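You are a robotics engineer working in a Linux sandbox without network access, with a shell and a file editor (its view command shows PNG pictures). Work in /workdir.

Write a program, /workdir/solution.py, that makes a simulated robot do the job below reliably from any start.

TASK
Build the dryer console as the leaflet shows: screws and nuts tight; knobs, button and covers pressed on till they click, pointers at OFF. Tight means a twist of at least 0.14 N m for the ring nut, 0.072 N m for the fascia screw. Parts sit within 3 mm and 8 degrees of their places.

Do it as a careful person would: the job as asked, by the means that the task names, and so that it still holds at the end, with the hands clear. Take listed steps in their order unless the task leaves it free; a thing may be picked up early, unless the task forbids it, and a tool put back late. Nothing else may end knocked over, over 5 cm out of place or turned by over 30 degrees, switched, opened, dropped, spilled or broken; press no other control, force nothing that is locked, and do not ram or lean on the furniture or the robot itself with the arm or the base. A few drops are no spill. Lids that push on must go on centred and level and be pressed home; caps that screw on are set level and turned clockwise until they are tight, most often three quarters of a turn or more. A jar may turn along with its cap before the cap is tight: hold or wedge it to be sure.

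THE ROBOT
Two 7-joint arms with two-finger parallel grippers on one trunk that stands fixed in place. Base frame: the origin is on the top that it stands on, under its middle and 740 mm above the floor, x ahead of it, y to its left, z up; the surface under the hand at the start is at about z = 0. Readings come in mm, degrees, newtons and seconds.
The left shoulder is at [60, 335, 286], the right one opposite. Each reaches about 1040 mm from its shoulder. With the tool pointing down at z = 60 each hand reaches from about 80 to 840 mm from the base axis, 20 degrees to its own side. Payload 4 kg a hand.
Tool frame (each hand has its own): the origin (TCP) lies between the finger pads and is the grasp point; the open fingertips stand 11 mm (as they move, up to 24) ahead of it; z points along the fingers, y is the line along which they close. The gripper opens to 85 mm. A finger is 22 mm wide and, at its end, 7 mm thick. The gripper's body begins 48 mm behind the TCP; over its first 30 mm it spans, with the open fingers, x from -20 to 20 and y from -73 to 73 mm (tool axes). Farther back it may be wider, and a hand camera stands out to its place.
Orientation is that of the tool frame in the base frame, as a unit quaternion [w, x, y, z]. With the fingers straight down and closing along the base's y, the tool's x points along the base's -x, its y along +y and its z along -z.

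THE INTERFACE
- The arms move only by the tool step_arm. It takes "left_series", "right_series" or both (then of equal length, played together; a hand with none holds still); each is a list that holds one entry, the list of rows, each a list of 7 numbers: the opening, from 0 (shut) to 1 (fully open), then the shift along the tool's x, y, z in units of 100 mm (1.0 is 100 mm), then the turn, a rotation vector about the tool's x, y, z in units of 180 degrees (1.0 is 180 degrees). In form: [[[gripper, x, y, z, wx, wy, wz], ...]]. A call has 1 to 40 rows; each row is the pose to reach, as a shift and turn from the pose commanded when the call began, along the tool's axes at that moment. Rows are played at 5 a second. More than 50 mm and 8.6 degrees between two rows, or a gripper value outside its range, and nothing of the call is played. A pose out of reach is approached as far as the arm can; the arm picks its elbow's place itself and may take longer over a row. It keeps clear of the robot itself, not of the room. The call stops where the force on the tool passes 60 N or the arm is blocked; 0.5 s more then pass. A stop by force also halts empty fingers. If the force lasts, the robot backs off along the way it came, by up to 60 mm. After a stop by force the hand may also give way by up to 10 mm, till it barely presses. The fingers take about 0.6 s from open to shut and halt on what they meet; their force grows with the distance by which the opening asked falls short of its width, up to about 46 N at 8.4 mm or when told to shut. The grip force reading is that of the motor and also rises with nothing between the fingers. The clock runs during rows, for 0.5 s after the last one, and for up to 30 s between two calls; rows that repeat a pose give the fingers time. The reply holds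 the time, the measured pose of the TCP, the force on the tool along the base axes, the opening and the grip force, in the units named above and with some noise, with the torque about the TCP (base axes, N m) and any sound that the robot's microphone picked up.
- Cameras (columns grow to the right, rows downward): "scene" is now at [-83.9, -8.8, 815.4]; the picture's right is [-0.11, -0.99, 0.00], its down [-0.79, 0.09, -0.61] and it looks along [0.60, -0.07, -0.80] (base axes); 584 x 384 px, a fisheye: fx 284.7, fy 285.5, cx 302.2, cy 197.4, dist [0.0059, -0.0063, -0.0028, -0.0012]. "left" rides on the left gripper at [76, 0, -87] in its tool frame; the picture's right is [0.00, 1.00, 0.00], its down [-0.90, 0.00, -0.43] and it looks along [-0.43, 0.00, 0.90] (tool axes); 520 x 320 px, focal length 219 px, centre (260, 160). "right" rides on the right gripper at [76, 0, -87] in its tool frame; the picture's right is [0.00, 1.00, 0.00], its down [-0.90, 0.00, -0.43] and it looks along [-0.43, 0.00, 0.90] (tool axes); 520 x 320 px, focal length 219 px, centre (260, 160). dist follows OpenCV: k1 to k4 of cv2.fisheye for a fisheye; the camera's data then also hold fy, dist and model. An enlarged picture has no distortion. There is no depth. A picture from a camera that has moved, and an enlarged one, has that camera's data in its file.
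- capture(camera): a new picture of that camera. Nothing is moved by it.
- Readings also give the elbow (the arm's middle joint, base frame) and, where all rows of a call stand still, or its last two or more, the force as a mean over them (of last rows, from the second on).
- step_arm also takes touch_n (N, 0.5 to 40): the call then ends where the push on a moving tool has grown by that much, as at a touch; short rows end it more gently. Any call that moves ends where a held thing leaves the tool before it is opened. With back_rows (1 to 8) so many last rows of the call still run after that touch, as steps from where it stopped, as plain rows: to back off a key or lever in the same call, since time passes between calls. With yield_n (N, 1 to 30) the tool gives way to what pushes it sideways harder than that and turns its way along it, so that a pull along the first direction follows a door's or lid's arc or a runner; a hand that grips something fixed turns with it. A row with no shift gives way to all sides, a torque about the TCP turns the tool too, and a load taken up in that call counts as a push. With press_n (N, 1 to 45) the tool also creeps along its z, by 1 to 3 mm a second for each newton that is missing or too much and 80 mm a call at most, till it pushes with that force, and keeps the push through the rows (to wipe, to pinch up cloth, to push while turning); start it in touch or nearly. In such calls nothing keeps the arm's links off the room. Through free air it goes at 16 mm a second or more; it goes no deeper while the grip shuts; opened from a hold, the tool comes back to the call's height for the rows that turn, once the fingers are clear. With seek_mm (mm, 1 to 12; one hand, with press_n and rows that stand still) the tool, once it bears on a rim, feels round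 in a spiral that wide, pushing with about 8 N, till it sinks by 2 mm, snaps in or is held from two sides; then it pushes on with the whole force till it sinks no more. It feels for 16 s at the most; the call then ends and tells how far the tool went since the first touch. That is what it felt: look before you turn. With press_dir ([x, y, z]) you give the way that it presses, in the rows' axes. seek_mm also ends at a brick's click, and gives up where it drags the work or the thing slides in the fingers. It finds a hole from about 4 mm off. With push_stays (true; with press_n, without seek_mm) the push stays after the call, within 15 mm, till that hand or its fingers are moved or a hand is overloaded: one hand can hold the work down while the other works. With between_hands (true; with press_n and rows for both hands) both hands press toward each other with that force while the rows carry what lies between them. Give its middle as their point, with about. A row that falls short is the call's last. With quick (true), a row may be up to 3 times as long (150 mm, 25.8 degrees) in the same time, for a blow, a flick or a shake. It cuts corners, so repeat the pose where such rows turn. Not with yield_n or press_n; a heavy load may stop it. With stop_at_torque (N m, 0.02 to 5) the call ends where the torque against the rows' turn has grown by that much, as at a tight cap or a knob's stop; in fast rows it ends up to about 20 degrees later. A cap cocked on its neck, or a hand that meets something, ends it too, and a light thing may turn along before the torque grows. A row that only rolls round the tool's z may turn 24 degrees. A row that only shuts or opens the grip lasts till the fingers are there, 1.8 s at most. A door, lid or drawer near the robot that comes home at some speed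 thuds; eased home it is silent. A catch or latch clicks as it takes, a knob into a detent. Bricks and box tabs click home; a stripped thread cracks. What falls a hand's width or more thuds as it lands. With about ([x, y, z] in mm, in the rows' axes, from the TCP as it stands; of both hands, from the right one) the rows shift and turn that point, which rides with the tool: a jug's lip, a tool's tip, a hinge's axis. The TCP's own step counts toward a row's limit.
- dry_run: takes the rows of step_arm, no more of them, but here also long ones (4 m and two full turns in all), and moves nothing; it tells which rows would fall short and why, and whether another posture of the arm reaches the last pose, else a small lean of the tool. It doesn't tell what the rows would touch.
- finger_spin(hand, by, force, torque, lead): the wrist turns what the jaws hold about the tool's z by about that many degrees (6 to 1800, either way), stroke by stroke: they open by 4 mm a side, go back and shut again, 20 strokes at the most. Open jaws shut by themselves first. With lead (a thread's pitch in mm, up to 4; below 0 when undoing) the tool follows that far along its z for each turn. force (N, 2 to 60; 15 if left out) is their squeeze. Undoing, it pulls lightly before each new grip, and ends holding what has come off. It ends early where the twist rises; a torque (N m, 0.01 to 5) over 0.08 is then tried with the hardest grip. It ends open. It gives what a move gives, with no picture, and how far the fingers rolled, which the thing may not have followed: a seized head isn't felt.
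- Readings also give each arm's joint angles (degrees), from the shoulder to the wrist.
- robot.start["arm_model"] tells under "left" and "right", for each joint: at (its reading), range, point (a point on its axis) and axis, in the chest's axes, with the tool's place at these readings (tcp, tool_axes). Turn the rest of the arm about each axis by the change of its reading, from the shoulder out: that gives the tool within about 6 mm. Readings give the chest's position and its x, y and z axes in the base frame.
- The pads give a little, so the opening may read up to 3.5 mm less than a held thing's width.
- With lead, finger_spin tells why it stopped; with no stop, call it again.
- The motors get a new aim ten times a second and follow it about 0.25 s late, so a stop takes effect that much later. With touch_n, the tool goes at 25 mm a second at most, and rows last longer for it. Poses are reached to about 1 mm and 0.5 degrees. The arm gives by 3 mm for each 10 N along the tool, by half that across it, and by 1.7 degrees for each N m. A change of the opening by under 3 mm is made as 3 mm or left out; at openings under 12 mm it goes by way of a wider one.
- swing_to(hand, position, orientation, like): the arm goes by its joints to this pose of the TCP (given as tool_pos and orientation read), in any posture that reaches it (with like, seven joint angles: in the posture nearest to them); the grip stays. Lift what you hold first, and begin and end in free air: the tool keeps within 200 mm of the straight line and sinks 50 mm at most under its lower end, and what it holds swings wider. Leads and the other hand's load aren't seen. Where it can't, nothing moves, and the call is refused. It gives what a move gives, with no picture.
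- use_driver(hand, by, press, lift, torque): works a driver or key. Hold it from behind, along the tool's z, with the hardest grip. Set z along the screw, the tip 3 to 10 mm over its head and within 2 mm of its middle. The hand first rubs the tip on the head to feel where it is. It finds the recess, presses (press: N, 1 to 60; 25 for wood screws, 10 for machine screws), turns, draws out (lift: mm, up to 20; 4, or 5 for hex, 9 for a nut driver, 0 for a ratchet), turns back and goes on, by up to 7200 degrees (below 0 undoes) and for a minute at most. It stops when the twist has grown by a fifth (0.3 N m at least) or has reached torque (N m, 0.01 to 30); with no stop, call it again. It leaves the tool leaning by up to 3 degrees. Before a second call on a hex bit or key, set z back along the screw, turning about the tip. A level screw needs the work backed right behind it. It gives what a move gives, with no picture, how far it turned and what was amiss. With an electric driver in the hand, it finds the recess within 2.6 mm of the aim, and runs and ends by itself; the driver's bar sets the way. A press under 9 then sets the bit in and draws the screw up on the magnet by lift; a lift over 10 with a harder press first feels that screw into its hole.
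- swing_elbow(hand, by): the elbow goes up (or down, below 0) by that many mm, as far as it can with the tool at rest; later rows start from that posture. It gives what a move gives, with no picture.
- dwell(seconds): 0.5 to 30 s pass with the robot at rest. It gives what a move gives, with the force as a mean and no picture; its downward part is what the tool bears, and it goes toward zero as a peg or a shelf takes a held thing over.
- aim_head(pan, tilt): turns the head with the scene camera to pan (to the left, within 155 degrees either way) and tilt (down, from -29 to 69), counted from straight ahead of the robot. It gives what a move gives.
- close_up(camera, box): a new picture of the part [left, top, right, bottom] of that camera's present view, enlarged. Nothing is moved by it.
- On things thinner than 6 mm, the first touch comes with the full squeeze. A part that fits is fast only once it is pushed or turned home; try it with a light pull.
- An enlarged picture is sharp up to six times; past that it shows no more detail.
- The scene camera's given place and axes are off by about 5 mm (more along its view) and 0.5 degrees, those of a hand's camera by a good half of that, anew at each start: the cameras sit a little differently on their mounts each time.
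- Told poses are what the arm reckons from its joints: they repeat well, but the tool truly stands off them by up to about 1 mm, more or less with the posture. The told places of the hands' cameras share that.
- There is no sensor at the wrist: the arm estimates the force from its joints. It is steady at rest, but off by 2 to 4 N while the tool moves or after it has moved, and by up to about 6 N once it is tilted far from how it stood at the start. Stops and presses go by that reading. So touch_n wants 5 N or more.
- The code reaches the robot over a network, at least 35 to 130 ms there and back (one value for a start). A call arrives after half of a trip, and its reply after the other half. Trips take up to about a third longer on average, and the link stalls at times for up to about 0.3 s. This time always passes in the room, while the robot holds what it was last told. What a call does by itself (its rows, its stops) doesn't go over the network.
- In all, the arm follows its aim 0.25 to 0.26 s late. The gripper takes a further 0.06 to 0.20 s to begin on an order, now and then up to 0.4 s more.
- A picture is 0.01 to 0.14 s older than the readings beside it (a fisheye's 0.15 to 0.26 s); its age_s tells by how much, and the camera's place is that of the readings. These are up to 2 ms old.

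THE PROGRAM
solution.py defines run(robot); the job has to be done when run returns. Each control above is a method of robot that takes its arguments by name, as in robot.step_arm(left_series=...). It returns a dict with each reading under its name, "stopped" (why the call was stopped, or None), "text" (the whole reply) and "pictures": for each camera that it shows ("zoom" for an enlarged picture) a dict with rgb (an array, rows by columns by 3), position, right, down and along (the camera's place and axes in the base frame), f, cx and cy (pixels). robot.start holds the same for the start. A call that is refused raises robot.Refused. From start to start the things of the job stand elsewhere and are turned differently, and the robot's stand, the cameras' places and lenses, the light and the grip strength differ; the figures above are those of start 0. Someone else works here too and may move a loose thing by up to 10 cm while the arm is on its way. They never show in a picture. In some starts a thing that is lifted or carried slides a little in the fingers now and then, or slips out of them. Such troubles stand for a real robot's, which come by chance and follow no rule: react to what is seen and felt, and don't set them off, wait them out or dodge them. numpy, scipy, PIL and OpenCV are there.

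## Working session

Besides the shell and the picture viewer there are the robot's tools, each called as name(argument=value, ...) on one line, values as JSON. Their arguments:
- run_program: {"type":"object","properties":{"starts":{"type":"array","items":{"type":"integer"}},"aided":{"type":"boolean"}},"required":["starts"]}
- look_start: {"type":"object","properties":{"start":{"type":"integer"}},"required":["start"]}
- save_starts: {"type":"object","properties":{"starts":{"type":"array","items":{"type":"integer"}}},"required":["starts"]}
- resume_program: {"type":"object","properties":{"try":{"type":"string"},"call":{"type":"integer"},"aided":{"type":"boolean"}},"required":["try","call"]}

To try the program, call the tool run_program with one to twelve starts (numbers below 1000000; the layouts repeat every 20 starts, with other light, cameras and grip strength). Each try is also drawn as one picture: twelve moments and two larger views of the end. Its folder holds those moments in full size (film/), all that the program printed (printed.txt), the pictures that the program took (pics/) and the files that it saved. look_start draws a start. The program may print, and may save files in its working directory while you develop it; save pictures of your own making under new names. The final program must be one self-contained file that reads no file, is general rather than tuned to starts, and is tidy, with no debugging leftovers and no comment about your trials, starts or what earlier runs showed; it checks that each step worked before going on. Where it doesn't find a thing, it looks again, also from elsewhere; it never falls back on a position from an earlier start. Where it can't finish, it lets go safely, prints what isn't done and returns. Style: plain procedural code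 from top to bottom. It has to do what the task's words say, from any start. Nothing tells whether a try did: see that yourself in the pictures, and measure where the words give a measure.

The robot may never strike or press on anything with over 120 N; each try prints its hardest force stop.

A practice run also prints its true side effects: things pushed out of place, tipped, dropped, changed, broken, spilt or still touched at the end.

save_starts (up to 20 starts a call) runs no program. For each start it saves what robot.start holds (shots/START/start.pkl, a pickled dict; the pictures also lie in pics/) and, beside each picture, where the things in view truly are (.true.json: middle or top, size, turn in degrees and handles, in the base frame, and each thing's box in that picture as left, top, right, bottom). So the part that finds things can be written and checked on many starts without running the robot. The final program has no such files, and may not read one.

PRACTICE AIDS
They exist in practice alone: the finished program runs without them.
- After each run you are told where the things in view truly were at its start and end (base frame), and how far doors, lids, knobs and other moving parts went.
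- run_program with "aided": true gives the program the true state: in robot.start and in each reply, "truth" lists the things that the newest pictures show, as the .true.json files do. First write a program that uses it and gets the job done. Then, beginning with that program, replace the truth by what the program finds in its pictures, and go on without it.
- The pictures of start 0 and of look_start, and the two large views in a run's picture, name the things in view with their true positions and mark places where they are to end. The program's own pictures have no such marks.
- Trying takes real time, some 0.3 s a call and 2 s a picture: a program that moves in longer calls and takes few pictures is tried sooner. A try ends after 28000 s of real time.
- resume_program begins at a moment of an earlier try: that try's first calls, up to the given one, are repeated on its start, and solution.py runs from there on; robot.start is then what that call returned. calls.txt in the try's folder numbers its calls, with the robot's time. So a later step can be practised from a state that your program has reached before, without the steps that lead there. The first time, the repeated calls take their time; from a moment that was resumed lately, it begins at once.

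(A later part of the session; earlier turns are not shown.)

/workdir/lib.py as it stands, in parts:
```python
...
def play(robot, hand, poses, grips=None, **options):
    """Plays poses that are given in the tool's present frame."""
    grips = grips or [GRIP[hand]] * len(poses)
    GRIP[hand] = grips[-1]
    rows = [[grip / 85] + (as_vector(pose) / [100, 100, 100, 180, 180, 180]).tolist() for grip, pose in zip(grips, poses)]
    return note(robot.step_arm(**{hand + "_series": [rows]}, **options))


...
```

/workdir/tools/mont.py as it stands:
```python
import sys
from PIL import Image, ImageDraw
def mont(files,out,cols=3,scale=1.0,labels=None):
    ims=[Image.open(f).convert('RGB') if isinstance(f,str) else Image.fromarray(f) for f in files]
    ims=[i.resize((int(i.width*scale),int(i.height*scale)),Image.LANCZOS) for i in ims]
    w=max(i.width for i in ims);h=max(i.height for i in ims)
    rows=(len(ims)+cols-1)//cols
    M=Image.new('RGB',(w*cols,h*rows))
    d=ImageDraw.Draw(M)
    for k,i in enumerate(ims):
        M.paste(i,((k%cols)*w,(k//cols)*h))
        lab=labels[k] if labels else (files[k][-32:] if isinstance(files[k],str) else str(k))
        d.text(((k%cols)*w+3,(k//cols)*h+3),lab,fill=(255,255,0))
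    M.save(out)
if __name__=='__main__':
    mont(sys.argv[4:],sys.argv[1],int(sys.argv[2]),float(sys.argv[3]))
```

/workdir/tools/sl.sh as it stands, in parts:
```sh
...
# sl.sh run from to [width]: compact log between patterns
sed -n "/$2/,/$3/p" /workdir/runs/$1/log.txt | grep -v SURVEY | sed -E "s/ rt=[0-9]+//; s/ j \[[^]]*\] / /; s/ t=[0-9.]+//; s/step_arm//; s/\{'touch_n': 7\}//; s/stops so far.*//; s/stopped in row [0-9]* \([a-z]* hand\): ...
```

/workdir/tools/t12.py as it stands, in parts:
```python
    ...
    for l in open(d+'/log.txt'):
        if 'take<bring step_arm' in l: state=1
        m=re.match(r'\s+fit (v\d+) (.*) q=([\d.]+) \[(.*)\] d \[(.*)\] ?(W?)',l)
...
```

View /workdir/view/a.png

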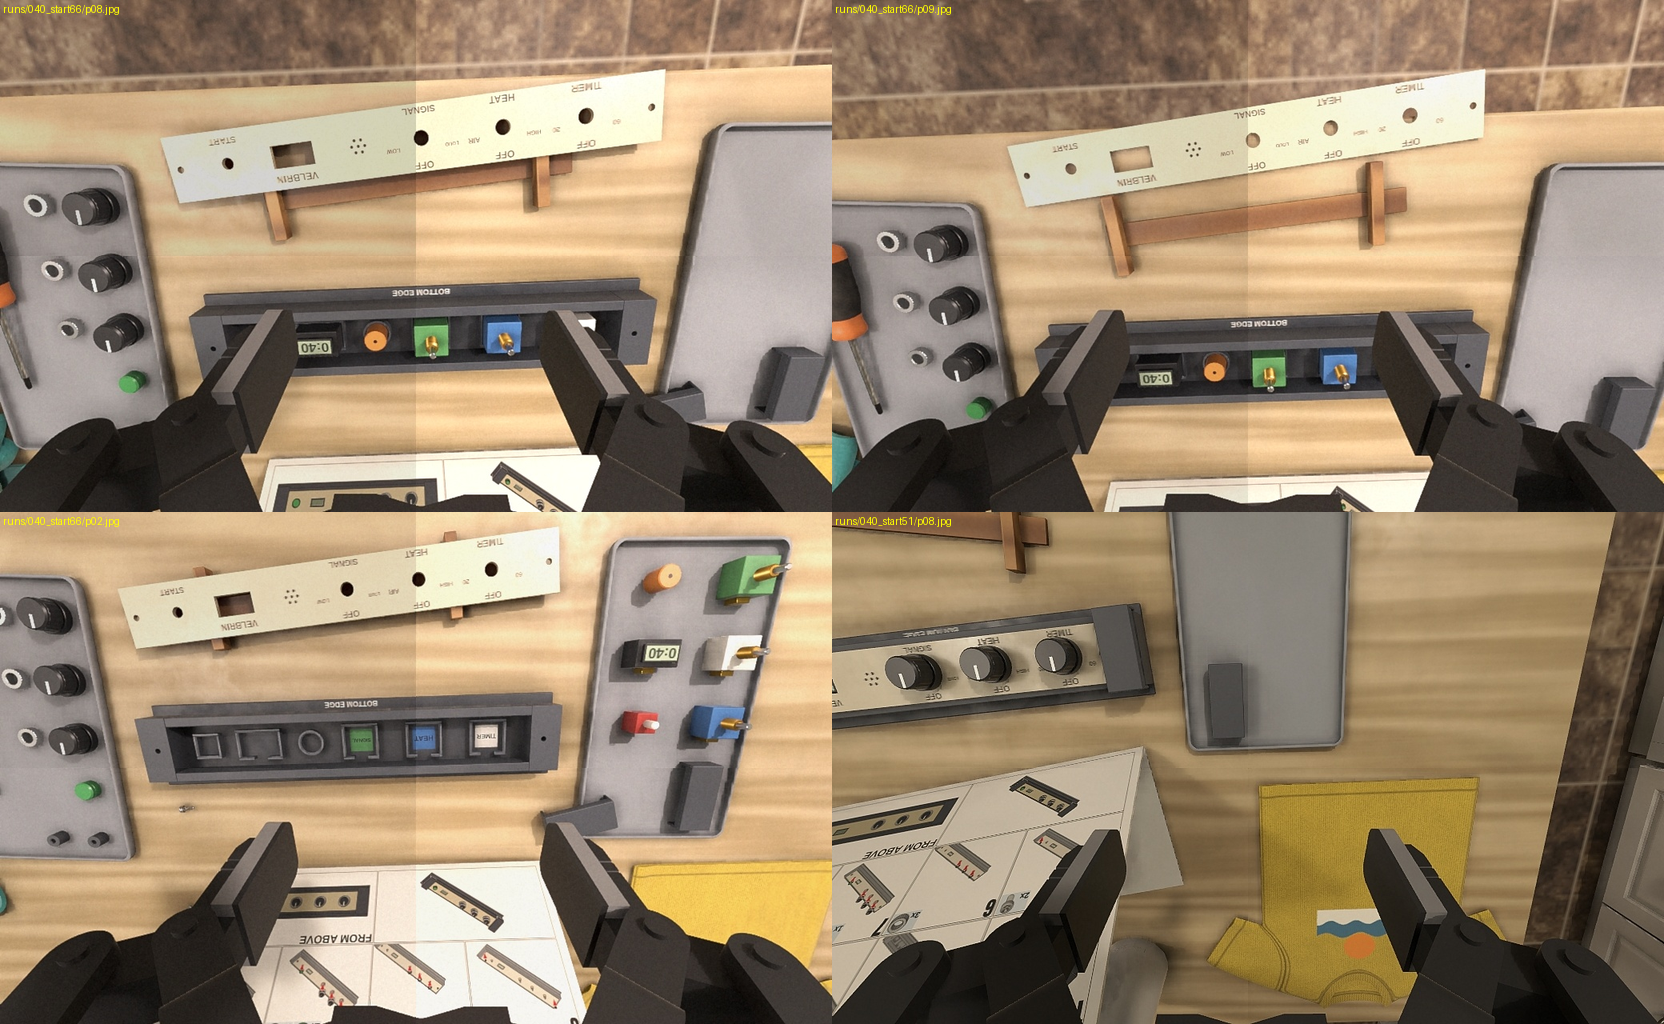

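```bash
cd /workdir; for d in runs/03[358]_* runs/040_*; do sed -n '/== step 6 fascia/,/== step 7/p' $d/log.txt | grep -m3 -E "fit v[0-9]+ fascia|feel_down<take|take<bring.* w [0-5]" | sed -E "s/ rt=[0-9]+//; s/ j \[[^]]*\] / /; s/ t=[0-9.]+//; s/step_arm//; s/ +/ /g; s/\{'touch_n': 7\}//; s/ d \[.*//; s/STOP.*/STOP/; s/fit v[0-9]+ fascia//; s/feel_down<take//; s/take<bring//" | tr '\n' '|' | sed "s/^/$(basename $d) /" | cut -c1-220; echo; done
```

```text
033_start32   q=0.72 [ 670.4 -200.1 15.7 -0.3 -0.6 98. ]|157  r 1  [670.9, -200.6, 36.9] F [-2.6, 1.6, -0.2] w 69.7 0.0 |158  r 1 [670.9, -200.5, 36.9] F [-2.9, 1.4, 0.2] w 58.0 38.7 |

033_start33   q=0.76 [ 664.9 -248. 16. -0.3 -0.1 85.7]|150  r 1  [664.6, -248.5, 36.0] F [0.6, 1.3, -2.0] w 70.8 0.0 |151  r 1 [665.0, -248.1, 37.0] F [0.7, 1.5, -0.4] w 58.0 43.8 |

033_start35   q=0.74 [ 607.7 -189.2 16.8 0. 0.1 90. ]|147  r 1  [607.9, -189.5, 36.2] F [0.1, -1.1, -0.4] w 69.6 0.1 |148  r 1 [608.1, -189.9, 36.5] F [-0.6, 0.3, 0.3] w 58.0 37.9 |








038_start40   q=0.75 [ 672.6 -127.2 15.7 0.4 0.2 92.3]|141  r 1  [672.7, -127.9, 36.4] F [-0.5, 0.2, 2.2] w 70.9 0.1 |142  r 1 [672.5, -127.6, 36.4] F [-0.1, 0.5, 1.8] w 58.0 43.5 |

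038_start41   q=0.78 [ 640.3 -166.5 15.7 0. -0.1 80.1]|154  r 1  [638.9, -166.9, 35.9] F [1.0, -0.9, 2.7] w 70.8 0.0 |155  r 1 [639.2, -166.9, 36.1] F [1.2, -0.8, 2.9] w 58.0 41.8 |

038_start42   q=0.75 [ 600.6 -233.1 16.6 -0.1 0.1 87.9]|151  r 1  [599.8, -232.9, 35.8] F [0.3, 1.9, 2.0] w 70.8 0.1 |152  r 1 [600.1, -232.5, 36.6] F [1.0, 2.1, 0.9] w 58.0 42.7 |

038_start43   q=0.74 [ 588.7 -308.5 16.3 0.8 0.8 80.1]|141  r 1  [588.3, -308.9, 36.2] F [1.1, 3.0, -0.7] w 70.8 0.1 |142  r 1 [588.0, -308.8, 36.2] F [0.0, 3.6, -0.2] w 58.1 48.9 |

038_start44   q=0.75 [ 670.8 -253.9 15.9 -0.6 -0.6 97.6]|156  r 1  [670.7, -254.6, 36.3] F [0.7, 0.8, -0.2] w 69.4 0.1 |157  r 1 [671.1, -254.0, 36.7] F [0.1, -1.8, 1.6] w 58.1 44.0 |

038_start45   q=0.73 [ 652.1 -241.8 17.1 -0.3 -0.7 80.6]|163  r 1  [651.6, -241.8, 35.2] F [0.0, 0.1, 0.8] w 70.7 0.2 |164  r 1 [651.7, -241.7, 35.3] F [-0.1, 0.2, -0.2] w 58.0 42.0 |

038_start46   q=0.72 [ 658.7 -247.1 16.6 -0.3 -0.8 97.2]|141  r 1  [658.3, -247.6, 36.2] F [3.8, 0.6, 0.6] w 70.7 0.0 |142  r 1 [658.5, -247.6, 36.3] F [3.9, 0.6, 1.6] w 58.0 47.6 |

038_start47   q=0.71 [ 612.3 -123.6 16. 0.3 0.1 95.9]|157  r 1  [612.8, -123.8, 36.9] F [1.6, -0.9, 1.2] w 70.7 0.0 |158  r 1 [612.3, -124.1, 36.0] F [1.0, -2.1, 2.0] w 58.0 42.8 |

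038_start48   q=0.75 [ 643.5 -131.2 15.8 -0.3 -0.1 92.5]|143  r 1  [643.5, -131.0, 35.7] F [0.9, -1.4, 1.2] w 70.8 0.1 |144  r 1 [643.1, -131.3, 36.5] F [0.5, -1.0, -1.3] w 58.0 40.7 |

038_start49   q=0.75 [ 630.9 -241.2 15.8 -0.6 -0.2 95.7]|142  r 1  [631.1, -241.2, 36.5] F [1.5, -0.2, 1.9] w 70.8 0.0 |143  r 1 [630.9, -241.8, 35.5] F [1.3, 0.5, 0.6] w 58.0 40.9 |

038_start50   q=0.72 [ 663. -100.5 16.6 -0.1 -0.1 85.8]|142  r 1  [663.8, -101.2, 35.6] F [0.0, 0.2, -0.1] w 69.9 0.0 |143  r 1 [663.7, -101.0, 35.8] F [0.5, 0.5, 0.5] w 58.1 36.5 |

038_start52   q=0.72 [ 670.9 -200.4 17. 0.2 0.1 98. ]|153  r 1  [672.1, -200.8, 36.5] F [-0.9, 3.7, 0.7] w 69.5 0.0 |154  r 1 [671.6, -200.8, 35.8] F [-1.2, 2.2, -1.1] w 58.0 41.9 |

040_start51   q=0.77 [ 615.1 -139.6 16.4 0.1 0.1 85.4]|154  r 1  [614.4, -139.7, 35.4] F [2.7, 0.7, 0.2] w 70.8 0.1 |155  r 1 [614.5, -139.7, 35.6] F [2.7, 0.4, 0.2] w 58.0 43.0 |


040_start54   q=0.69 [ 652.7 -257.8 15.7 -0.3 -0.5 102.3]|566  r 1  [652.4, -258.2, 35.6] F [2.0, -1.4, 0.7] w 69.6 0.2 |567  r 1 [652.8, -257.8, 35.9] F [1.7, -1.1, 0.8] w 57.9 42.7 |

040_start55   q=0.77 [ 609.3 -189.4 16. -0.1 0.1 90.3]|148  r 1  [609.2, -190.2, 35.3] F [0.8, 0.2, -0.2] w 70.8 0.0 |149  r 1 [609.3, -190.2, 35.7] F [0.5, 0.3, 0.2] w 58.1 42.6 |

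040_start57   q=0.68 [ 681. -169.6 16.5 -0.1 0.4 85.4]|157  r 1  [681.3, -170.3, 36.3] F [-1.1, 0.5, 1.9] w 70.7 0.1 |158  r 1 [681.3, -170.3, 36.3] F [-0.8, 1.1, 1.8] w 57.9 47.4 |


040_start59   q=0.76 [618.2 -75.3 16.5 0.3 0.2 96.2]|155  r 1  [618.2, -75.2, 36.4] F [-0.5, -0.7, 2.3] w 69.6 0.0 |156  r 1 [618.0, -74.9, 36.5] F [-0.5, -0.2, 1.4] w 57.9 46.4 |

040_start60   q=0.74 [ 672.4 -126.8 16.3 0.2 0.1 92.6]|274  r 1  [672.4, -126.7, 36.7] F [-1.8, -1.3, -0.4] w 69.9 0.0 |275  r 1 [672.4, -126.8, 35.6] F [-1.4, -1.1, -0.5] w 58.0 44.0 |


040_start62   q=0.77 [ 600.3 -231.4 15.8 -0.3 -0.1 88.1]|241  r 1  [599.7, -231.3, 35.6] F [-0.9, -0.1, 0.3] w 70.7 0.1 |242  r 1 [599.8, -231.4, 36.8] F [-0.8, 0.2, 0.3] w 58.1 45.9 |

040_start66   q=0.75 [ 658.7 -247.8 15.8 0. 0.1 97.4]|199  r 1  [657.7, -248.6, 36.3] F [-1.7, 0.0, 0.3] w 70.8 0.1 |200  r 1 [660.5, -247.9, 43.6] F [-3.8, 0.0, 10.1] w 0.0 26.0 |

040_start72   q=0.69 [ 670.2 -200. 16.6 -0.2 -0.3 97.9]|234  r 1  [669.4, -200.5, 34.4] F [0.8, 0.8, 0.2] w 70.8 0.0 |235  r 1 [669.3, -200.5, 34.7] F [1.0, 1.5, 0.9] w 58.0 50.1 |
```

View /workdir/view/b.png

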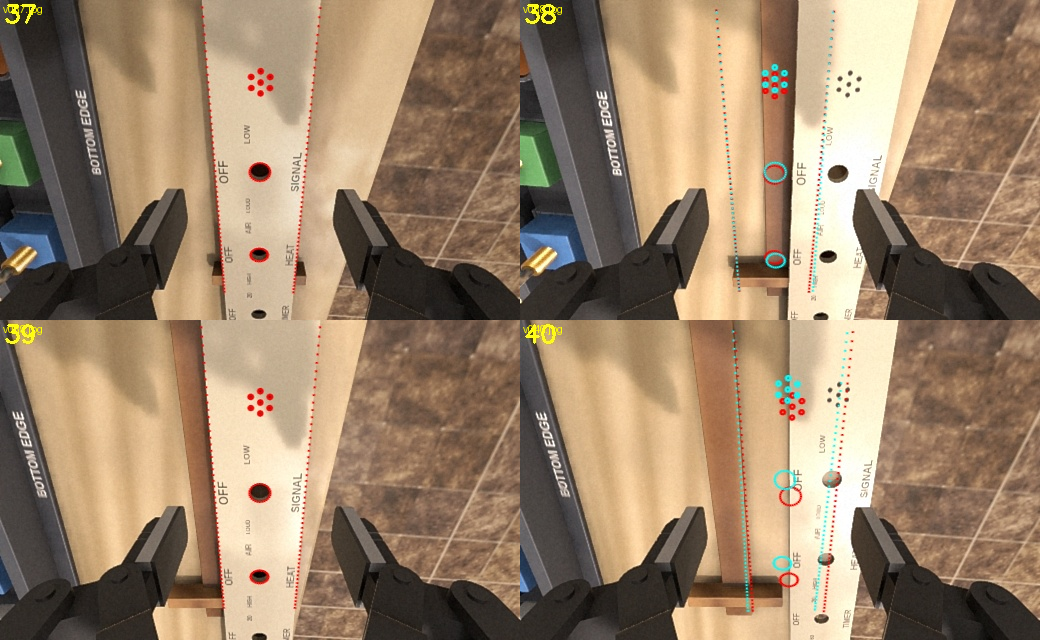

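```bash
cd /workdir; for d in runs/038_* runs/040_*; do sed -n '/== step 6 fascia/,/== step 7/p' $d/log.txt | grep -E "take<bring.* w [0-5]|feel_down<lower|wiggle<lower" | sed -E "s/.*(take|lower|wiggle)[^[]*\[[^,]*, [^,]*, ([0-9.]*)\] F \[[^,]*, [^,]*, ([-0-9.]*)\].*(STOP)?.*/\1 \2(\3)/" | tr '\n' ' ' | sed "s/^/$(basename $d) /" | cut -c1-220; echo; done | grep -v '^$'
```

```text
038_start40 take 36.4(1.8) lower 53.8(1.3) 
038_start41 take 36.1(2.9) lower 68.1(0.9) lower 68.6(0.5) lower 68.6(-0.4) lower 69.2(-0.8) lower 68.0(0.3) lower 68.6(0.7) lower 68.1(1.8) lower 68.3(2.2) lower 67.8(0.6) lower 68.2(1.9) lower 68.0(2.2) lower 68.9(1.3)
038_start42 take 36.6(0.9) lower 57.0(1.8) lower 56.5(-1.9) lower 53.3(-1.1) 
038_start43 take 36.2(-0.2) lower 53.1(6.4) 
038_start44 take 36.7(1.6) lower 53.6(3.2) 
038_start45 take 35.3(-0.2) lower 67.4(0.7) lower 67.2(1.6) lower 67.2(3.1) lower 67.3(1.3) lower 55.8(2.6) lower 55.7(1.5) lower 55.5(1.6) lower 56.2(0.4) lower 56.4(1.0) lower 56.3(0.5) lower 55.7(2.2) lower 55.8(2.5) 
038_start46 take 36.3(1.6) lower 53.1(1.9) 
038_start47 take 36.0(2.0) lower 53.0(5.3) 
038_start48 take 36.5(-1.3) lower 53.6(4.2) 
038_start49 take 35.5(0.6) lower 56.4(3.6) lower 56.0(-2.1) lower 52.8(0.5) 
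038_start50 take 35.8(0.5) lower 53.1(0.5) 
038_start52 take 35.8(-1.1) lower 52.9(1.0) 
040_start51 take 35.6(0.2) lower 52.6(2.1) 
040_start54 take 35.9(0.8) lower 53.0(2.4) 
040_start55 take 35.7(0.2) lower 52.9(0.8) 
040_start57 take 36.3(1.8) lower 53.7(1.8) 
040_start59 take 36.5(1.4) lower 53.6(5.8) 
040_start60 take 35.6(-0.5) lower 53.0(0.3) 
040_start62 take 36.8(0.3) lower 53.9(2.2) 
040_start66 take 43.6(10.1) take 45.6(12.9) take 18.3(4.1) lower 55.5(3.1) lower 55.3(-2.1) lower 51.6(-0.4) 
040_start72 take 34.7(0.9) lower 54.7(-0.1) lower 54.9(-1.8) lower 52.4(-0.2) 
```

```bash
cd /workdir; for s in 53 54 57 58 60 61; do echo "#### $s"; grep -n "== step\|MISHAP\|DROPPED" runs/040_start$s/log.txt | cut -c1-100 | tail -22 | tr '\n' ';' | sed 's/!! MISHAP//g; s/ call [0-9]* t=[0-9.]*//g'; echo; done
```

```text
#### 53
36:== step 0 timer switch;58:== step 1 heat switch;70:DROPPED at [ 557. -533.  115.] 2;72: FORCED DROP;115: no grip on it is free;158: no grip on it is free;208: no grip on it is free;234: the fingers didn't close on it;266: no grip on it is free;360: no grip on it is free;394: no grip on it is free;439: no grip on it is free;464: the fingers didn't close on it;496: no grip on it is free;
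#### 54
330: no grip on it is free;397: no grip on it is free;422: it isn't where it was;495: the left arm can't swing round there;610: it doesn't go into its place;641:== step 0 timer switch;646:== step 1 heat switch;651:== step 2 signal switch;655:== step 3 buzzer;659:== step 4 time display;660:== step 5 start switch;697:== step 6 fascia;721:== step 7 fascia screw;751: it slipped from the fingers;874: it can't be lined up;939: it can't be lined up;957: the right arm can't swing round there;1041: it can't be lined up;1107: it can't be lined up;1173: it can't be lined up;1191: the right arm can't swing round there;1276: it can't be lined up;
#### 57
29:== step 0 timer switch;53:== step 1 heat switch;59: it isn't where it was;90:== step 0 timer switch;95:== step 1 heat switch;96:== step 2 signal switch;120:== step 3 buzzer;143:== step 4 time display;166:== step 5 start switch;195:== step 6 fascia;219:== step 7 fascia screw;275:== step 8 fascia screw;355:== step 9 ring nut;364:DROPPED at [593.  93. 113.] 2;366: FORCED DROP;451:== step 10 ring nut;518:== step 11 ring nut;693: it isn't where it was;
#### 58
34:== step 0 timer switch;58:== step 1 heat switch;81:== step 2 signal switch;105:== step 3 buzzer;128:== step 4 time display;137:DROPPED at [504. -51.  70.] 11;139: FORCED DROP;298: it isn't where it was;
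#### 60
405:== step 7 fascia screw;483:== step 8 fascia screw;567:== step 9 ring nut;609:== step 10 ring nut;677:== step 11 ring nut;687:DROPPED at [559.  25. 113.] 4;689: FORCED DROP;737:== step 12 start button;771:== step 13 control knob;814:== step 14 control knob;858:== step 15 control knob;898:== step 16 end cover;951:== step 17 end cover;961:DROPPED at [ 474. -100.  117.] 14;963: FORCED DROP;1054: it isn't where it was;1101: the fingers didn't close on it;1119: it isn't where it was;1200: it doesn't go into its place;1338: it doesn't go into its place;1409: the fingers didn't close on it;1432: it isn't where it was;
#### 61
36:== step 0 timer switch;60:== step 1 heat switch;84:== step 2 signal switch;108:== step 3 buzzer;117:DROPPED at [ 594. -317.  115.] 3;119: FORCED DROP;137: the fingers came down on something;150: the fingers came down on something;196: no grip on it is free;395: the fingers came down on something;408: the fingers came down on something;421: the fingers came down on something;434: the fingers came down on something;447: the fingers came down on something;
```

```bash
cd /workdir; cat > tools/ll.sh <<'E'
#!/bin/bash
# ll.sh run first last [width]: compact log by line numbers
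sed -n "$2,$3p" /workdir/runs/$1/log.txt | sed -E "s/ rt=[0-9]+//; s/ j \[[^]]*\] / /; s/ t=[0-9.]+//; s/step_arm//; s/\{'touch_n': 7\}//; s/stops so far.*//; s/stopped in row [0-9]* \([a-z]* hand\)://; s/the force on the tool changed.*/touch/; s/ +/ /g; s/fascia screw/screw/; s/<(bring|install)//; s/SURVEY (p[0-9]+) \{[^}]*\}/SURVEY \1/; s/ d \[[^]]*\]//" | grep -v "back_off\|<overview" | cut -c1-${4:-140}
E
chmod +x tools/ll.sh; tools/ll.sh 040_start53 70 160 130; grep -m1 "SURVEY p06" runs/040_start53/log.txt; python3 tools/mont.py view/a.png 2 0.8 runs/040_start53/p06.jpg runs/040_start53/p07.jpg runs/040_start53/p10.jpg runs/040_start53/p14.jpg
```

```text
DROPPED at [ 557. -533. 115.] 2
76 line_up r 1 [557.6, -532.1, 114.8] F [-2.1, -1.5, 1.3] w 0.0 41.0 
!! MISHAP FORCED DROP
 SURVEY p06 [('signal sw', 719, -649, 0.68), ('start swi', 573, -568, 0.69), ('fascia sc', 314, 8, 0.78), ('fascia sc', 253, 8, 0.
 plan NONE
84 travel<drag_clear r 7 [570.1, -603.8, 128.4] F [-1.2, -0.7, -0.4] w 41.7 0.1 
 fit v016 heat switch q=0.76 [ 569.6 -602.7 3.9 -0.1 0.1 91.8] 
 plan NONE
86 drag_clear<approach r 3 [569.2, -602.0, 96.2] F [0.3, -0.8, -0.5] w 0.0 40.7 
87 feel_down<drag_clear r 1 [569.6, -602.6, 83.8] F [-1.5, -0.1, 1.0] w 0.0 41.0 STOP touch
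88 drag_clear<approach r 8 [571.5, -628.4, 86.5] F [0.4, -0.2, 6.8] w 0.0 41.0 
89 drag_clear<approach r 3 [569.7, -627.7, 86.9] F [0.3, -0.3, 1.9] w 0.0 41.0 
90 drag_clear<approach r 2 [569.8, -627.4, 131.8] F [-0.5, -0.1, -0.7] w 20.1 0.1 
 fit v017 heat switch q=0.19 [ 570.4 -626.2 3.9 -0.1 0.1 91.6] 
 fit v017 heat switch q=0.14 [ 575.1 -626.3 2.4 3.8 -0.2 91.2] W
 tumbled v017 heat switch [ 570. -628. 21.] q=0.79 [ 569. -603. 20.] tilt 0 col 0.83
 plan NONE
92 travel<drag_clear r 3 [569.5, -603.2, 128.7] F [-2.3, 0.2, 0.0] w 40.8 0.1 
 fit v018 heat switch q=0.75 [ 569.7 -603. 3.5 -0.1 0.1 92.2] 
 plan NONE
94 drag_clear<approach r 3 [569.3, -602.8, 95.9] F [-2.2, -1.4, 0.1] w 0.0 31.0 
95 feel_down<drag_clear r 1 [570.4, -603.4, 83.9] F [-2.7, 0.5, 1.3] w 0.0 30.6 STOP touch
96 drag_clear<approach r 8 [571.8, -628.2, 86.2] F [-2.3, -0.1, 7.5] w 0.0 30.6 
97 drag_clear<approach r 3 [570.3, -627.8, 86.9] F [-3.3, 0.0, 1.7] w 0.0 30.1 
98 drag_clear<approach r 2 [570.0, -627.1, 132.5] F [-0.4, -0.5, 0.3] w 20.1 0.1 
 fit v019 heat switch q=0.18 [ 570.5 -625.7 3.5 -0.1 0.1 91.8] 
 fit v019 heat switch q=0.14 [ 575.5 -625.3 4.4 4.8 -0.2 90.8] W
 tumbled v019 heat switch [ 570. -628. 20.] q=0.75 [ 570. -603. 21.] tilt 0 col 0.83
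 plan NONE
100 travel<drag_clear r 3 [570.4, -602.7, 129.3] F [-2.7, 0.1, 0.4] w 40.8 0.1 
 fit v020 heat switch q=0.75 [ 569.9 -602.8 4. -0.1 0.1 91.7] 
 plan NONE
102 drag_clear<approach r 3 [569.5, -602.9, 95.7] F [-2.1, 0.0, 1.8] w 0.0 31.4 
103 feel_down<drag_clear r 1 [569.9, -603.1, 83.7] F [-1.6, -1.1, 2.3] w 0.0 40.7 STOP touch
104 drag_clear<approach r 8 [571.4, -628.9, 86.0] F [-2.7, 0.8, 7.6] w 0.0 30.7 
105 drag_clear<approach r 3 [569.9, -627.7, 86.7] F [-2.8, 1.7, 1.2] w 0.0 30.7 
106 drag_clear<approach r 1 [570.2, -628.0, 132.3] F [-1.9, -0.7, -0.7] w 20.1 0.0 
 fit v021 heat switch q=0.17 [ 570.5 -625.9 4. -0.1 0.2 90.7] 
 fit v021 heat switch q=0.14 [ 576.3 -625.9 3.6 3.2 -1.2 90.3] W
 tumbled v021 heat switch [ 570. -628. 21.] q=0.76 [ 570. -603. 21.] tilt 0 col 0.83
 plan right w 45.9 lean 0 hand [ 570. -603. 42. 91. 0. -0.] target [-82. 0. 5. 0. 0. 0.] 0.0s
108 travel<approach r 10 [569.1, -602.5, 87.0] F [-1.4, -1.5, 1.6] w 46.1 0.0 
 fit v022 heat switch q=0.73 [ 570.1 -602.6 4. 0.1 -0. 0.8] 
!! MISHAP no grip on it is free
 SURVEY p07 [('start swi', 573, -568, 0.69), ('fascia sc', 314, 8, 0.78), ('fascia sc', 253, 8, 0.73), ('ring nut', 537, 95, 0.83)
 plan NONE
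117 travel<drag_clear r 8 [569.8, -602.1, 128.2] F [-0.8, -0.1, 2.0] w 41.7 0.0 
 fit v023 heat switch q=0.76 [ 570. -602.9 4. -0.1 0.2 91.1] 
 plan NONE
119 drag_clear<approach r 3 [569.7, -602.9, 96.9] F [-1.1, -0.3, 2.2] w 0.0 40.3 
120 feel_down<drag_clear r 1 [569.7, -602.5, 83.8] F [-2.3, 0.8, 1.4] w 0.0 41.2 STOP touch
121 drag_clear<approach r 8 [571.5, -630.2, 86.1] F [-2.3, 0.5, 7.7] w 0.0 40.6 
122 drag_clear<approach r 3 [570.3, -628.4, 86.5] F [-1.1, 0.6, 0.4] w 0.0 40.7 
123 drag_clear<approach r 2 [570.0, -628.1, 132.0] F [-2.0, 0.1, -0.1] w 20.1 0.0 
 fit v024 heat switch q=0.17 [ 570.6 -626.3 4. -0.1 0.2 91.4] 
 fit v024 heat switch q=0.15 [ 570.2 -625.4 2.5 2. -1.2 91.7] W
 tumbled v024 heat switch [ 570. -628. 21.] q=0.78 [ 570. -603. 20.] tilt 0 col 0.83
 plan NONE
125 travel<drag_clear r 3 [570.3, -602.9, 128.8] F [-1.0, 0.7, 1.3] w 40.8 0.1 
 fit v025 heat switch q=0.74 [ 570.1 -603. 3.7 -0.1 0.1 91. ] 
 plan NONE
127 drag_clear<approach r 3 [569.9, -602.2, 95.7] F [-3.6, -1.2, 0.2] w 0.0 30.8 
128 feel_down<drag_clear r 1 [569.8, -603.7, 83.8] F [-3.1, -0.2, 1.4] w 0.0 40.8 STOP touch
129 drag_clear<approach r 8 [571.5, -629.6, 86.4] F [-2.4, -1.7, 8.5] w 0.0 31.1 
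130 drag_clear<approach r 3 [570.2, -628.6, 87.0] F [-1.2, -0.7, 1.1] w 0.0 30.5 
131 drag_clear<approach r 2 [569.4, -628.1, 132.1] F [-1.6, 0.2, 0.6] w 20.1 0.1 
 fit v026 heat switch q=0.18 [ 570.5 -626. 3.7 -0.2 0.1 90.8] 
 fit v026 heat switch q=0.37 [ 570.5 -611.4 4.7 -7.1 7.2 93.4] W
 tumbled v026 heat switch [ 570. -628. 20.] q=0.77 [ 570. -603. 20.] tilt 0 col 0.83
 plan right w 45.9 lean 0 hand [ 570. -603. 42. 91. -0. -0.] target [-82. 0. 5. 0. 0. 0.] 0.0s
133 travel<approach r 10 [571.4, -603.3, 87.3] F [-3.2, 0.4, -0.1] w 46.1 0.0 
 fit v027 heat switch q=0.76 [ 570.1 -602.7 3.7 -0. -0.1 0.9] 
 plan NONE
135 travel<drag_clear r 10 [569.3, -602.1, 128.5] F [-1.9, -1.0, -0.9] w 40.8 0.0 
 fit v028 heat switch q=0.75 [ 570.1 -602.7 3.9 -0.1 0.1 91.3] 
 plan NONE
137 drag_clear<approach r 3 [570.1, -602.6, 95.8] F [-1.0, -0.2, -0.9] w 0.0 31.4 
138 feel_down<drag_clear r 1 [570.2, -602.5, 83.9] F [-3.4, -0.4, 1.3] w 0.0 32.1 STOP touch
139 drag_clear<approach r 8 [571.9, -628.4, 86.4] F [-1.2, 2.2, 7.6] w 0.0 30.8 
140 drag_clear<approach r 3 [570.0, -627.4, 86.5] F [-3.3, 1.2, 0.9] w 0.0 31.3 
141 drag_clear<approach r 2 [570.0, -627.6, 132.0] F [-1.9, -1.2, 0.7] w 20.1 0.0 
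 fit v029 heat switch q=0.17 [ 570.9 -625.8 3.9 -0. 0.2 91.6] 
 fit v029 heat switch q=0.13 [ 576.1 -626.4 3.2 3.2 0.1 91.4] W
 tumbled v029 heat switch [ 570. -628. 21.] q=0.79 [ 570. -602. 20.] tilt 0 col 0.83
!! MISHAP no grip on it is free
 SURVEY p08 [('start swi', 573, -568, 0.69), ('fascia sc', 314, 8, 0.78), ('fascia sc', 253, 8, 0.73), ('ring nut', 537, 95, 0.83)
   SURVEY p06 {'leaflet': [382.0, -134.0, 85.0], 'housing': [530.0, -250.0, 88.0], 'switch ': [587.0, -607.0, 92.0], 'knob tr': [544.0, 99.0, 92.0]} [('signal sw', 719, -649, 0.68), ('start swi', 573, -568, 0.69), ('fascia sc', 314, 8, 0.78), ('fascia sc', 253, 8, 0.73), ('ring nut', 537, 95, 0.83), ('ring nut', 603, 98, 0.85), ('ring nut', 670, 100, 0.87), ('start but', 464, 109, 0.72), ('control k', 606, 41, 0.69), ('control k', 540, 39, 0.69), ('control k', 672, 43, 0.76), ('post', 411, 36, 0.74), ('post', 409, 86, 0.7), ('heat swit', 570, -603, 0.63), ('buzzer', 719, -565, 0.69), ('time disp', 644, -566, 0.7), ('start swi', 632, -625, 0.64), ('fascia', 665, -247, 0.72), ('end cover', 487, -654, 0.69), ('end cover', 443, -547, 0.74)]
```

View /workdir/view/a.png

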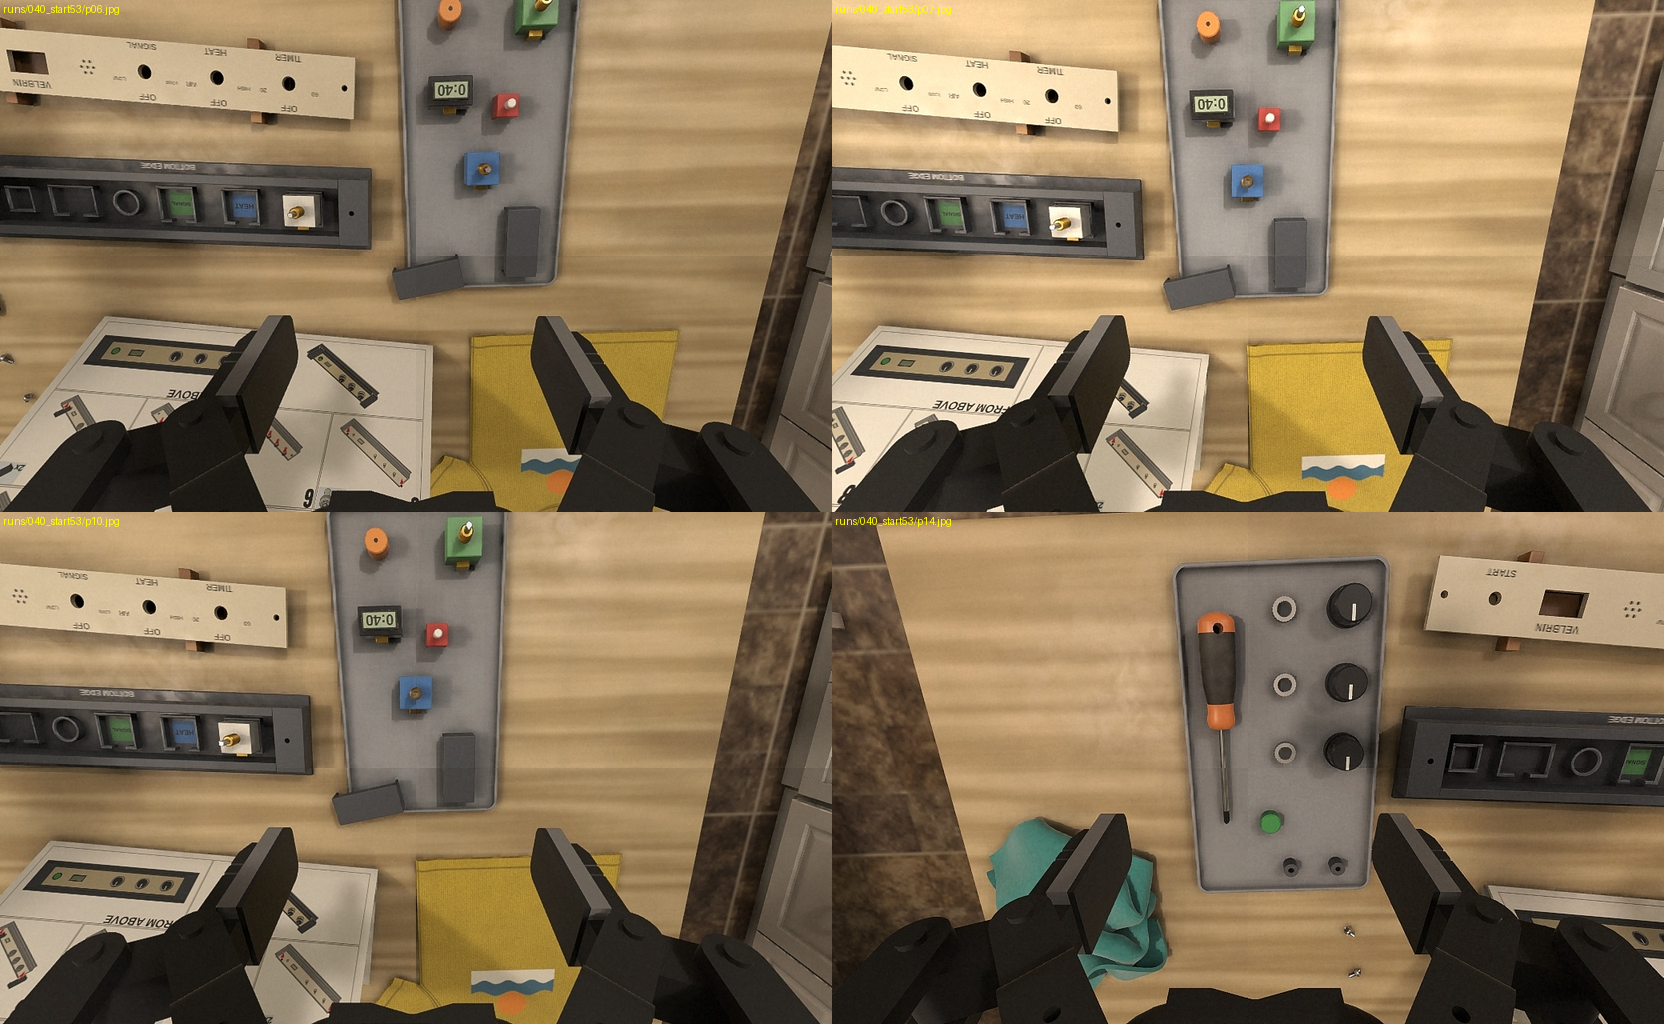

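```bash
cd /workdir; tools/ll.sh 040_start54 721 960 125 | grep -v "speck.*q=0\.[0-3]\|speck.*q=-\|post q=0\.[0-5]" | head -120
```

```text
== step 7 screw call 578
 plan right w 14.7 lean -8 hand [368. -36. 26. 312. -6. -5.] target [-212. 0. 28. 0. 0. 130.] 0.0s
579 travel<approach r 19 [414.5, -112.4, 114.9] F [2.0, -0.8, 2.1] w 14.4 0.1 
580 travel<approach r 11 [364.6, -32.9, 71.6] F [-0.3, 0.8, -0.1] w 14.4 0.1 
 speck v120 [375. -44. 4.] q=0.86 [379.7 -49.4 1.7 -31.7 -71.2 -40.6]
 plan right w 14.7 lean -8 hand [367. -35. 26. 312. -6. -5.] target [-212. 0. 28. 0. 0. 130.] 0.0s
582 take r 1 [365.2, -33.4, 44.3] F [1.1, -0.4, 0.9] w 14.4 0.1 
583 feel_down<take r 1 [367.2, -35.1, 25.3] F [0.9, -0.6, 3.3] w 14.4 0.2 STOP touch
584 take r 1 [366.5, -34.7, 25.2] F [1.4, 0.4, 1.4] w 9.3 42.2 
585 travel<travel r 20 [498.7, -437.9, 146.9] F [1.7, -0.2, 0.3] w 9.3 43.1 
586 travel<travel r 3 [513.6, -484.6, 149.3] F [0.1, 0.7, 1.2] w 9.3 42.5 
587 swing<travel swing_to r [513.5, -484.6, 149.3] F [2.6, 0.7, 1.9] w 9.3 43.4 
588 swing<travel swing_to r [514.5, -484.6, 149.8] F [3.9, 0.9, 0.8] w 9.3 42.3 
589 swing<travel swing_to r [514.6, -484.5, 150.0] F [4.2, 0.8, 0.5] w 9.3 43.4 
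590 travel<line_up r 2 [514.2, -483.4, 86.2] F [2.1, 2.7, 2.7] w 9.3 42.3 
 fit v121 screw q=0.73 [ 526.5 -470.5 61.7 -0.7 -1. -133.9] 
 fit v121 screw q=0.74 [ 526.8 -470.2 61. -0.7 -1. -133.9] W
 fit v121 housing q=0.76 [ 503.3 -260. -0.5 0.3 0.3 96.3] 
592 feel_down<line_up r 1 [515.2, -483.9, 66.0] F [3.9, -0.1, 2.1] w 9.3 42.7 
 fit v122 screw q=0.60 [ 527.2 -470.7 41.9 -0.9 -0.2 -133.9] 
 fit v122 screw q=0.61 [ 527.3 -470.6 41.8 -0.4 -0.1 -133.9] W
 fit v122 housing q=0.74 [ 503.8 -259.8 -0.8 0.4 0.4 96.2] 
 fit v123 fascia q=0.72 [ 504.2 -259.2 32.3 0.4 0.4 96.5] 
 fit v123 fascia q=0.72 [ 504.2 -259.2 32.3 0.4 0.4 96.5] W
595 lower<stand_screw r 1 [515.5, -483.1, 63.8] F [3.4, -0.7, 1.8] w 9.3 42.7 
596 feel_down<lower r 1 [515.4, -482.8, 56.9] F [2.7, 0.1, 1.9] w 9.3 43.1 STOP touch
597 feel_down<lower r 1 [515.6, -483.1, 57.1] F [4.2, 0.4, 2.3] w 9.3 42.8 STOP touch
 fit v124 screw q=0.78 [ 527.8 -469.6 33.7 -0.5 0.4 -133.8] 
599 stand_screw r 4 [514.3, -483.3, 58.3] F [4.7, 0.2, 0.0] w 9.3 42.8 
600 feel_down<stand_screw r 1 [512.5, -486.3, 56.6] F [2.9, 0.0, 1.4] w 0.0 30.5 STOP the held thing left the tool; the comma
!! MISHAP it slipped from the fingers
602 stand_up<travel r 1 [512.2, -486.3, 149.7] F [3.7, -0.5, 0.8] w 0.0 30.4 
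603 swing<stand_up swing_to r [512.1, -486.8, 149.8] F [2.0, 1.0, 3.1] w 0.0 30.6 
604 swing<stand_up swing_to r [512.5, -486.1, 149.8] F [1.6, -0.6, 0.0] w 0.0 30.6 
605 swing<stand_up swing_to r [512.3, -486.5, 149.5] F [1.3, -0.9, 1.0] w 0.0 30.7 
 speck v127 [394. -41. 4.] q=0.72 [390.6 -34.3 1.7 88.2 -33.9 112.9]
 speck v131 [400. -48. 4.] q=0.71 [390.6 -34.1 1.7 88.2 -33.9 112.9]
 speck v147 [ 530. -338. 40.] q=0.41 [ 513.9 -324.6 39.7 62.7 -56.4 80.2]
 SURVEY p15 [('end cover', 465, -552, 0.51), ('ring nut', 577, 128, 0.71), ('control k', 589, 72, 0.72), ('ring nut', 514, 11
 plan right w 20.7 lean -8 hand [405. -47. 26. 138. 5. 6.] target [-212. 0. 28. 0. 0. 150.] 0.0s
638 travel<approach r 13 [409.8, -50.9, 70.2] F [1.7, -0.2, 1.7] w 21.3 0.1 
 speck v151 [397. -40. 4.] q=0.80 [391.2 -34.9 1.7 91.6 -29.8 117.3]
 plan right w 20.7 lean -8 hand [407. -46. 26. 144. 5. 6.] target [-212. 0. 28. 0. 0. 150.] 0.0s
640 take r 1 [408.7, -47.4, 44.2] F [2.6, 0.2, 1.2] w 21.3 0.0 
641 feel_down<take r 1 [407.5, -47.0, 25.1] F [2.6, -0.4, 2.3] w 21.3 0.5 STOP touch
642 take r 1 [407.6, -46.9, 25.3] F [2.0, 0.0, 2.1] w 8.7 42.6 
643 travel<travel r 14 [519.2, -486.2, 150.9] F [1.0, 0.6, 1.2] w 8.7 43.4 
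644 swing<travel swing_to r [519.6, -485.9, 150.6] F [2.3, -0.6, 1.0] w 8.7 43.0 
645 swing<travel swing_to r [519.6, -485.8, 150.0] F [3.0, -0.1, 2.4] w 8.7 43.1 
646 swing<travel swing_to r [520.2, -485.9, 150.5] F [5.2, 0.8, 1.2] w 8.7 42.9 
647 swing<travel swing_to r [520.4, -485.8, 150.2] F [3.6, 0.9, -0.3] w 8.7 42.6 
648 travel<line_up r 2 [519.9, -487.6, 86.5] F [3.1, 1.7, 1.2] w 8.7 43.0 
 fit v152 screw q=0.68 [ 526.6 -470.9 61.5 -1.3 0. -113.9] 
 fit v152 screw q=0.66 [ 526.7 -470.7 61.1 -1.2 0.1 -113.9] W
 fit v152 housing q=0.81 [ 506.7 -256.6 -0.7 0.2 0.2 96.4] 
650 feel_down<line_up r 1 [524.0, -484.3, 70.8] F [2.9, -0.5, 2.1] w 8.7 42.8 STOP touch
651 stand_up<travel r 2 [523.2, -484.6, 150.0] F [2.8, 0.8, -0.2] w 8.7 42.5 
652 swing<stand_up swing_to r [523.6, -483.9, 149.8] F [3.8, 0.6, 1.9] w 8.7 42.6 
653 swing<stand_up swing_to r [523.5, -484.4, 150.2] F [2.5, 1.0, -0.2] w 8.7 42.3 
654 swing<stand_up swing_to r [523.5, -484.2, 150.2] F [3.5, -1.6, 1.5] w 8.7 42.4 
655 swing<stand_up swing_to r [523.6, -484.0, 149.9] F [0.5, -0.8, 1.6] w 8.7 42.9 
 SURVEY p16 [('end cover', 465, -552, 0.51), ('ring nut', 577, 128, 0.71), ('control k', 589, 72, 0.72), ('ring nut', 514, 11
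662 travel<travel r 6 [524.8, -483.4, 151.4] F [2.1, -1.4, 0.8] w 8.7 42.6 
663 swing<travel swing_to r [524.3, -483.4, 151.4] F [1.1, -0.2, 0.3] w 8.7 42.2 
664 swing<travel swing_to r [524.0, -482.4, 150.7] F [1.3, 0.0, 0.4] w 8.7 42.6 
665 swing<travel swing_to r [523.8, -484.1, 150.3] F [3.8, 0.9, 0.7] w 8.7 42.7 
666 swing<travel swing_to r [523.6, -483.8, 150.0] F [3.3, -1.8, 2.0] w 8.7 42.5 
667 travel<line_up r 2 [523.6, -484.2, 86.9] F [4.1, 0.8, 0.8] w 8.7 43.7 
 fit v153 screw q=0.68 [ 529.9 -467.6 62. -1.3 -0.4 -113.6] 
 fit v153 screw q=0.66 [ 530. -467.4 61.6 -1.2 -0.4 -113.6] W
 fit v153 housing q=0.82 [ 506. -256.4 -0.9 0.2 0.2 96.6] 
669 feel_down<line_up r 1 [524.2, -483.5, 71.1] F [2.6, 0.2, 3.2] w 8.7 42.6 STOP touch
670 stand_up<travel r 2 [523.4, -483.2, 150.6] F [3.1, 2.4, 0.6] w 8.7 42.5 
671 swing<stand_up swing_to r [523.3, -483.1, 150.6] F [4.2, 0.3, 0.8] w 8.7 42.9 
672 swing<stand_up swing_to r [523.5, -483.4, 151.1] F [1.4, 0.8, 1.7] w 8.7 42.7 
673 swing<stand_up swing_to r [524.0, -483.5, 150.9] F [2.2, -0.6, 2.0] w 8.7 42.3 
674 swing<stand_up swing_to r [522.9, -483.5, 151.0] F [2.2, -0.3, 2.3] w 8.7 42.8 
 SURVEY p17 [('end cover', 465, -552, 0.51), ('ring nut', 577, 128, 0.71), ('control k', 589, 72, 0.72), ('ring nut', 514, 11
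681 travel<travel r 6 [522.2, -483.7, 148.7] F [2.0, 0.6, 0.5] w 8.7 42.8 
682 swing<travel swing_to r [522.8, -484.1, 150.0] F [0.9, 0.8, -1.1] w 8.7 43.2 
683 swing<travel swing_to r [523.0, -483.6, 149.6] F [1.6, -0.8, 0.2] w 8.7 42.7 
684 swing<travel swing_to r [523.1, -483.9, 150.1] F [2.9, 1.0, -0.4] w 8.7 43.0 
685 swing<travel swing_to r [523.1, -483.5, 149.7] F [3.0, -0.1, 0.8] w 8.7 42.5 
686 travel<line_up r 2 [524.4, -483.9, 86.0] F [2.2, -1.0, 2.3] w 8.7 42.8 
 fit v154 screw q=0.71 [ 531. -467. 61.8 -0.4 0.1 -113.5] 
 fit v154 screw q=0.71 [ 531.1 -466.9 61.5 -0.4 0.2 -113.5] W
 fit v154 housing q=0.83 [ 506.4 -256.5 -0.8 0.2 0.2 96.6] 
688 feel_down<line_up r 1 [523.5, -483.0, 71.8] F [1.0, -0.4, 2.4] w 8.7 42.9 STOP touch
689 stand_up<travel r 2 [523.6, -482.7, 150.0] F [3.3, -0.3, -0.1] w 8.7 42.4 
690 swing<stand_up swing_to r [523.3, -482.3, 150.7] F [3.8, 0.6, 0.3] w 8.7 42.7 
691 swing<stand_up swing_to r [523.7, -482.8, 150.5] F [3.8, -0.2, 0.9] w 8.7 42.9 
692 swing<stand_up swing_to r [523.4, -482.6, 150.7] F [1.8, 0.3, -0.1] w 8.7 43.2 
693 swing<stand_up swing_to r [523.2, -482.6, 150.1] F [1.6, -0.3, 1.0] w 8.7 43.0 
 SURVEY p18 [('end cover', 465, -552, 0.51), ('ring nut', 577, 128, 0.71), ('control k', 589, 72, 0.72), ('ring nut', 514, 11
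700 put_back r 1 [491.1, -467.3, 310.0] F [2.3, -0.2, 1.5] w 8.7 42.6 
701 travel<put_back r 13 [406.7, -45.7, 151.5] F [2.1, 0.1, -0.5] w 8.7 42.8 
702 feel_down<put_back r 4 [407.0, -46.5, 25.2] F [2.3, -1.4, 2.1] w 8.7 43.0 STOP touch
703 release<put_back r 3 [407.1, -46.3, 25.2] F [2.2, -0.9, 1.8] w 16.8 0.1 
704 release<put_back r 2 [407.3, -46.6, 71.0] F [1.7, -0.5, -0.2] w 16.8 0.0 
!! MISHAP it can't be lined up
 plan right w 20.7 lean -3 hand [406. -46. 25. 144. 2. 2.] target [-212. 0. 28. 0. 0. 150.] 0.1s
706 travel<approach r 1 [408.3, -46.9, 70.3] F [2.1, 0.6, 1.7] w 20.7 0.1 
 speck v155 [398. -40. 4.] q=0.76 [390.5 -33.9 1.7 91.6 -29.8 117.3]
 plan right w 20.7 lean -3 hand [406. -45. 25. 144. 2. 2.] target [-212. 0. 28. 0. 0. 150.] 0.1s
708 take r 1 [406.9, -45.6, 44.3] F [1.7, -1.3, 1.1] w 20.7 0.1 
709 feel_down<take r 1 [405.8, -44.7, 24.3] F [1.4, -1.9, 2.9] w 20.7 0.4 STOP touch
710 take r 1 [405.9, -44.7, 24.4] F [1.4, -1.2, 2.6] w 8.7 42.4 
711 travel<travel r 15 [522.3, -482.2, 151.5] F [0.3, -0.9, 1.4] w 8.7 43.3 
712 swing<travel swing_to r [522.7, -481.9, 151.0] F [0.5, 0.7, 1.0] w 8.7 42.6 
713 swing<travel swing_to r [523.5, -482.8, 150.5] F [0.7, 0.5, 1.3] w 8.7 42.6 
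714 swing<travel swing_to r [523.2, -483.0, 150.0] F [3.4, 0.1, 0.3] w 8.7 42.5 
715 swing<travel swing_to r [523.7, -483.6, 149.4] F [2.7, 0.8, 1.3] w 8.7 42.6 
716 travel<line_up r 2 [524.7, -483.4, 85.5] F [3.5, -0.3, 3.3] w 8.7 42.9 
 fit v156 screw q=0.67 [ 531. -466.9 62.1 -0.8 -0.3 -113.4] 
 fit v156 screw q=0.68 [ 531.1 -466.6 61.7 -0.9 -0.3 -113.3] W
 fit v156 housing q=0.77 [ 506.1 -256.4 -0.6 0.2 0.2 96.6] 
718 feel_down<line_up r 1 [523.8, -482.9, 70.0] F [2.7, 0.3, 2.2] w 8.7 42.9 STOP touch
719 stand_up<travel r 2 [524.4, -482.3, 150.4] F [2.6, 1.1, -0.8] w 8.7 43.3 
720 swing<stand_up swing_to r [524.5, -482.6, 149.9] F [5.0, 1.8, 1.1] w 8.7 43.0 
721 swing<stand_up swing_to r [524.4, -482.2, 150.1] F [1.8, -0.4, 1.0] w 8.7 42.9 
```

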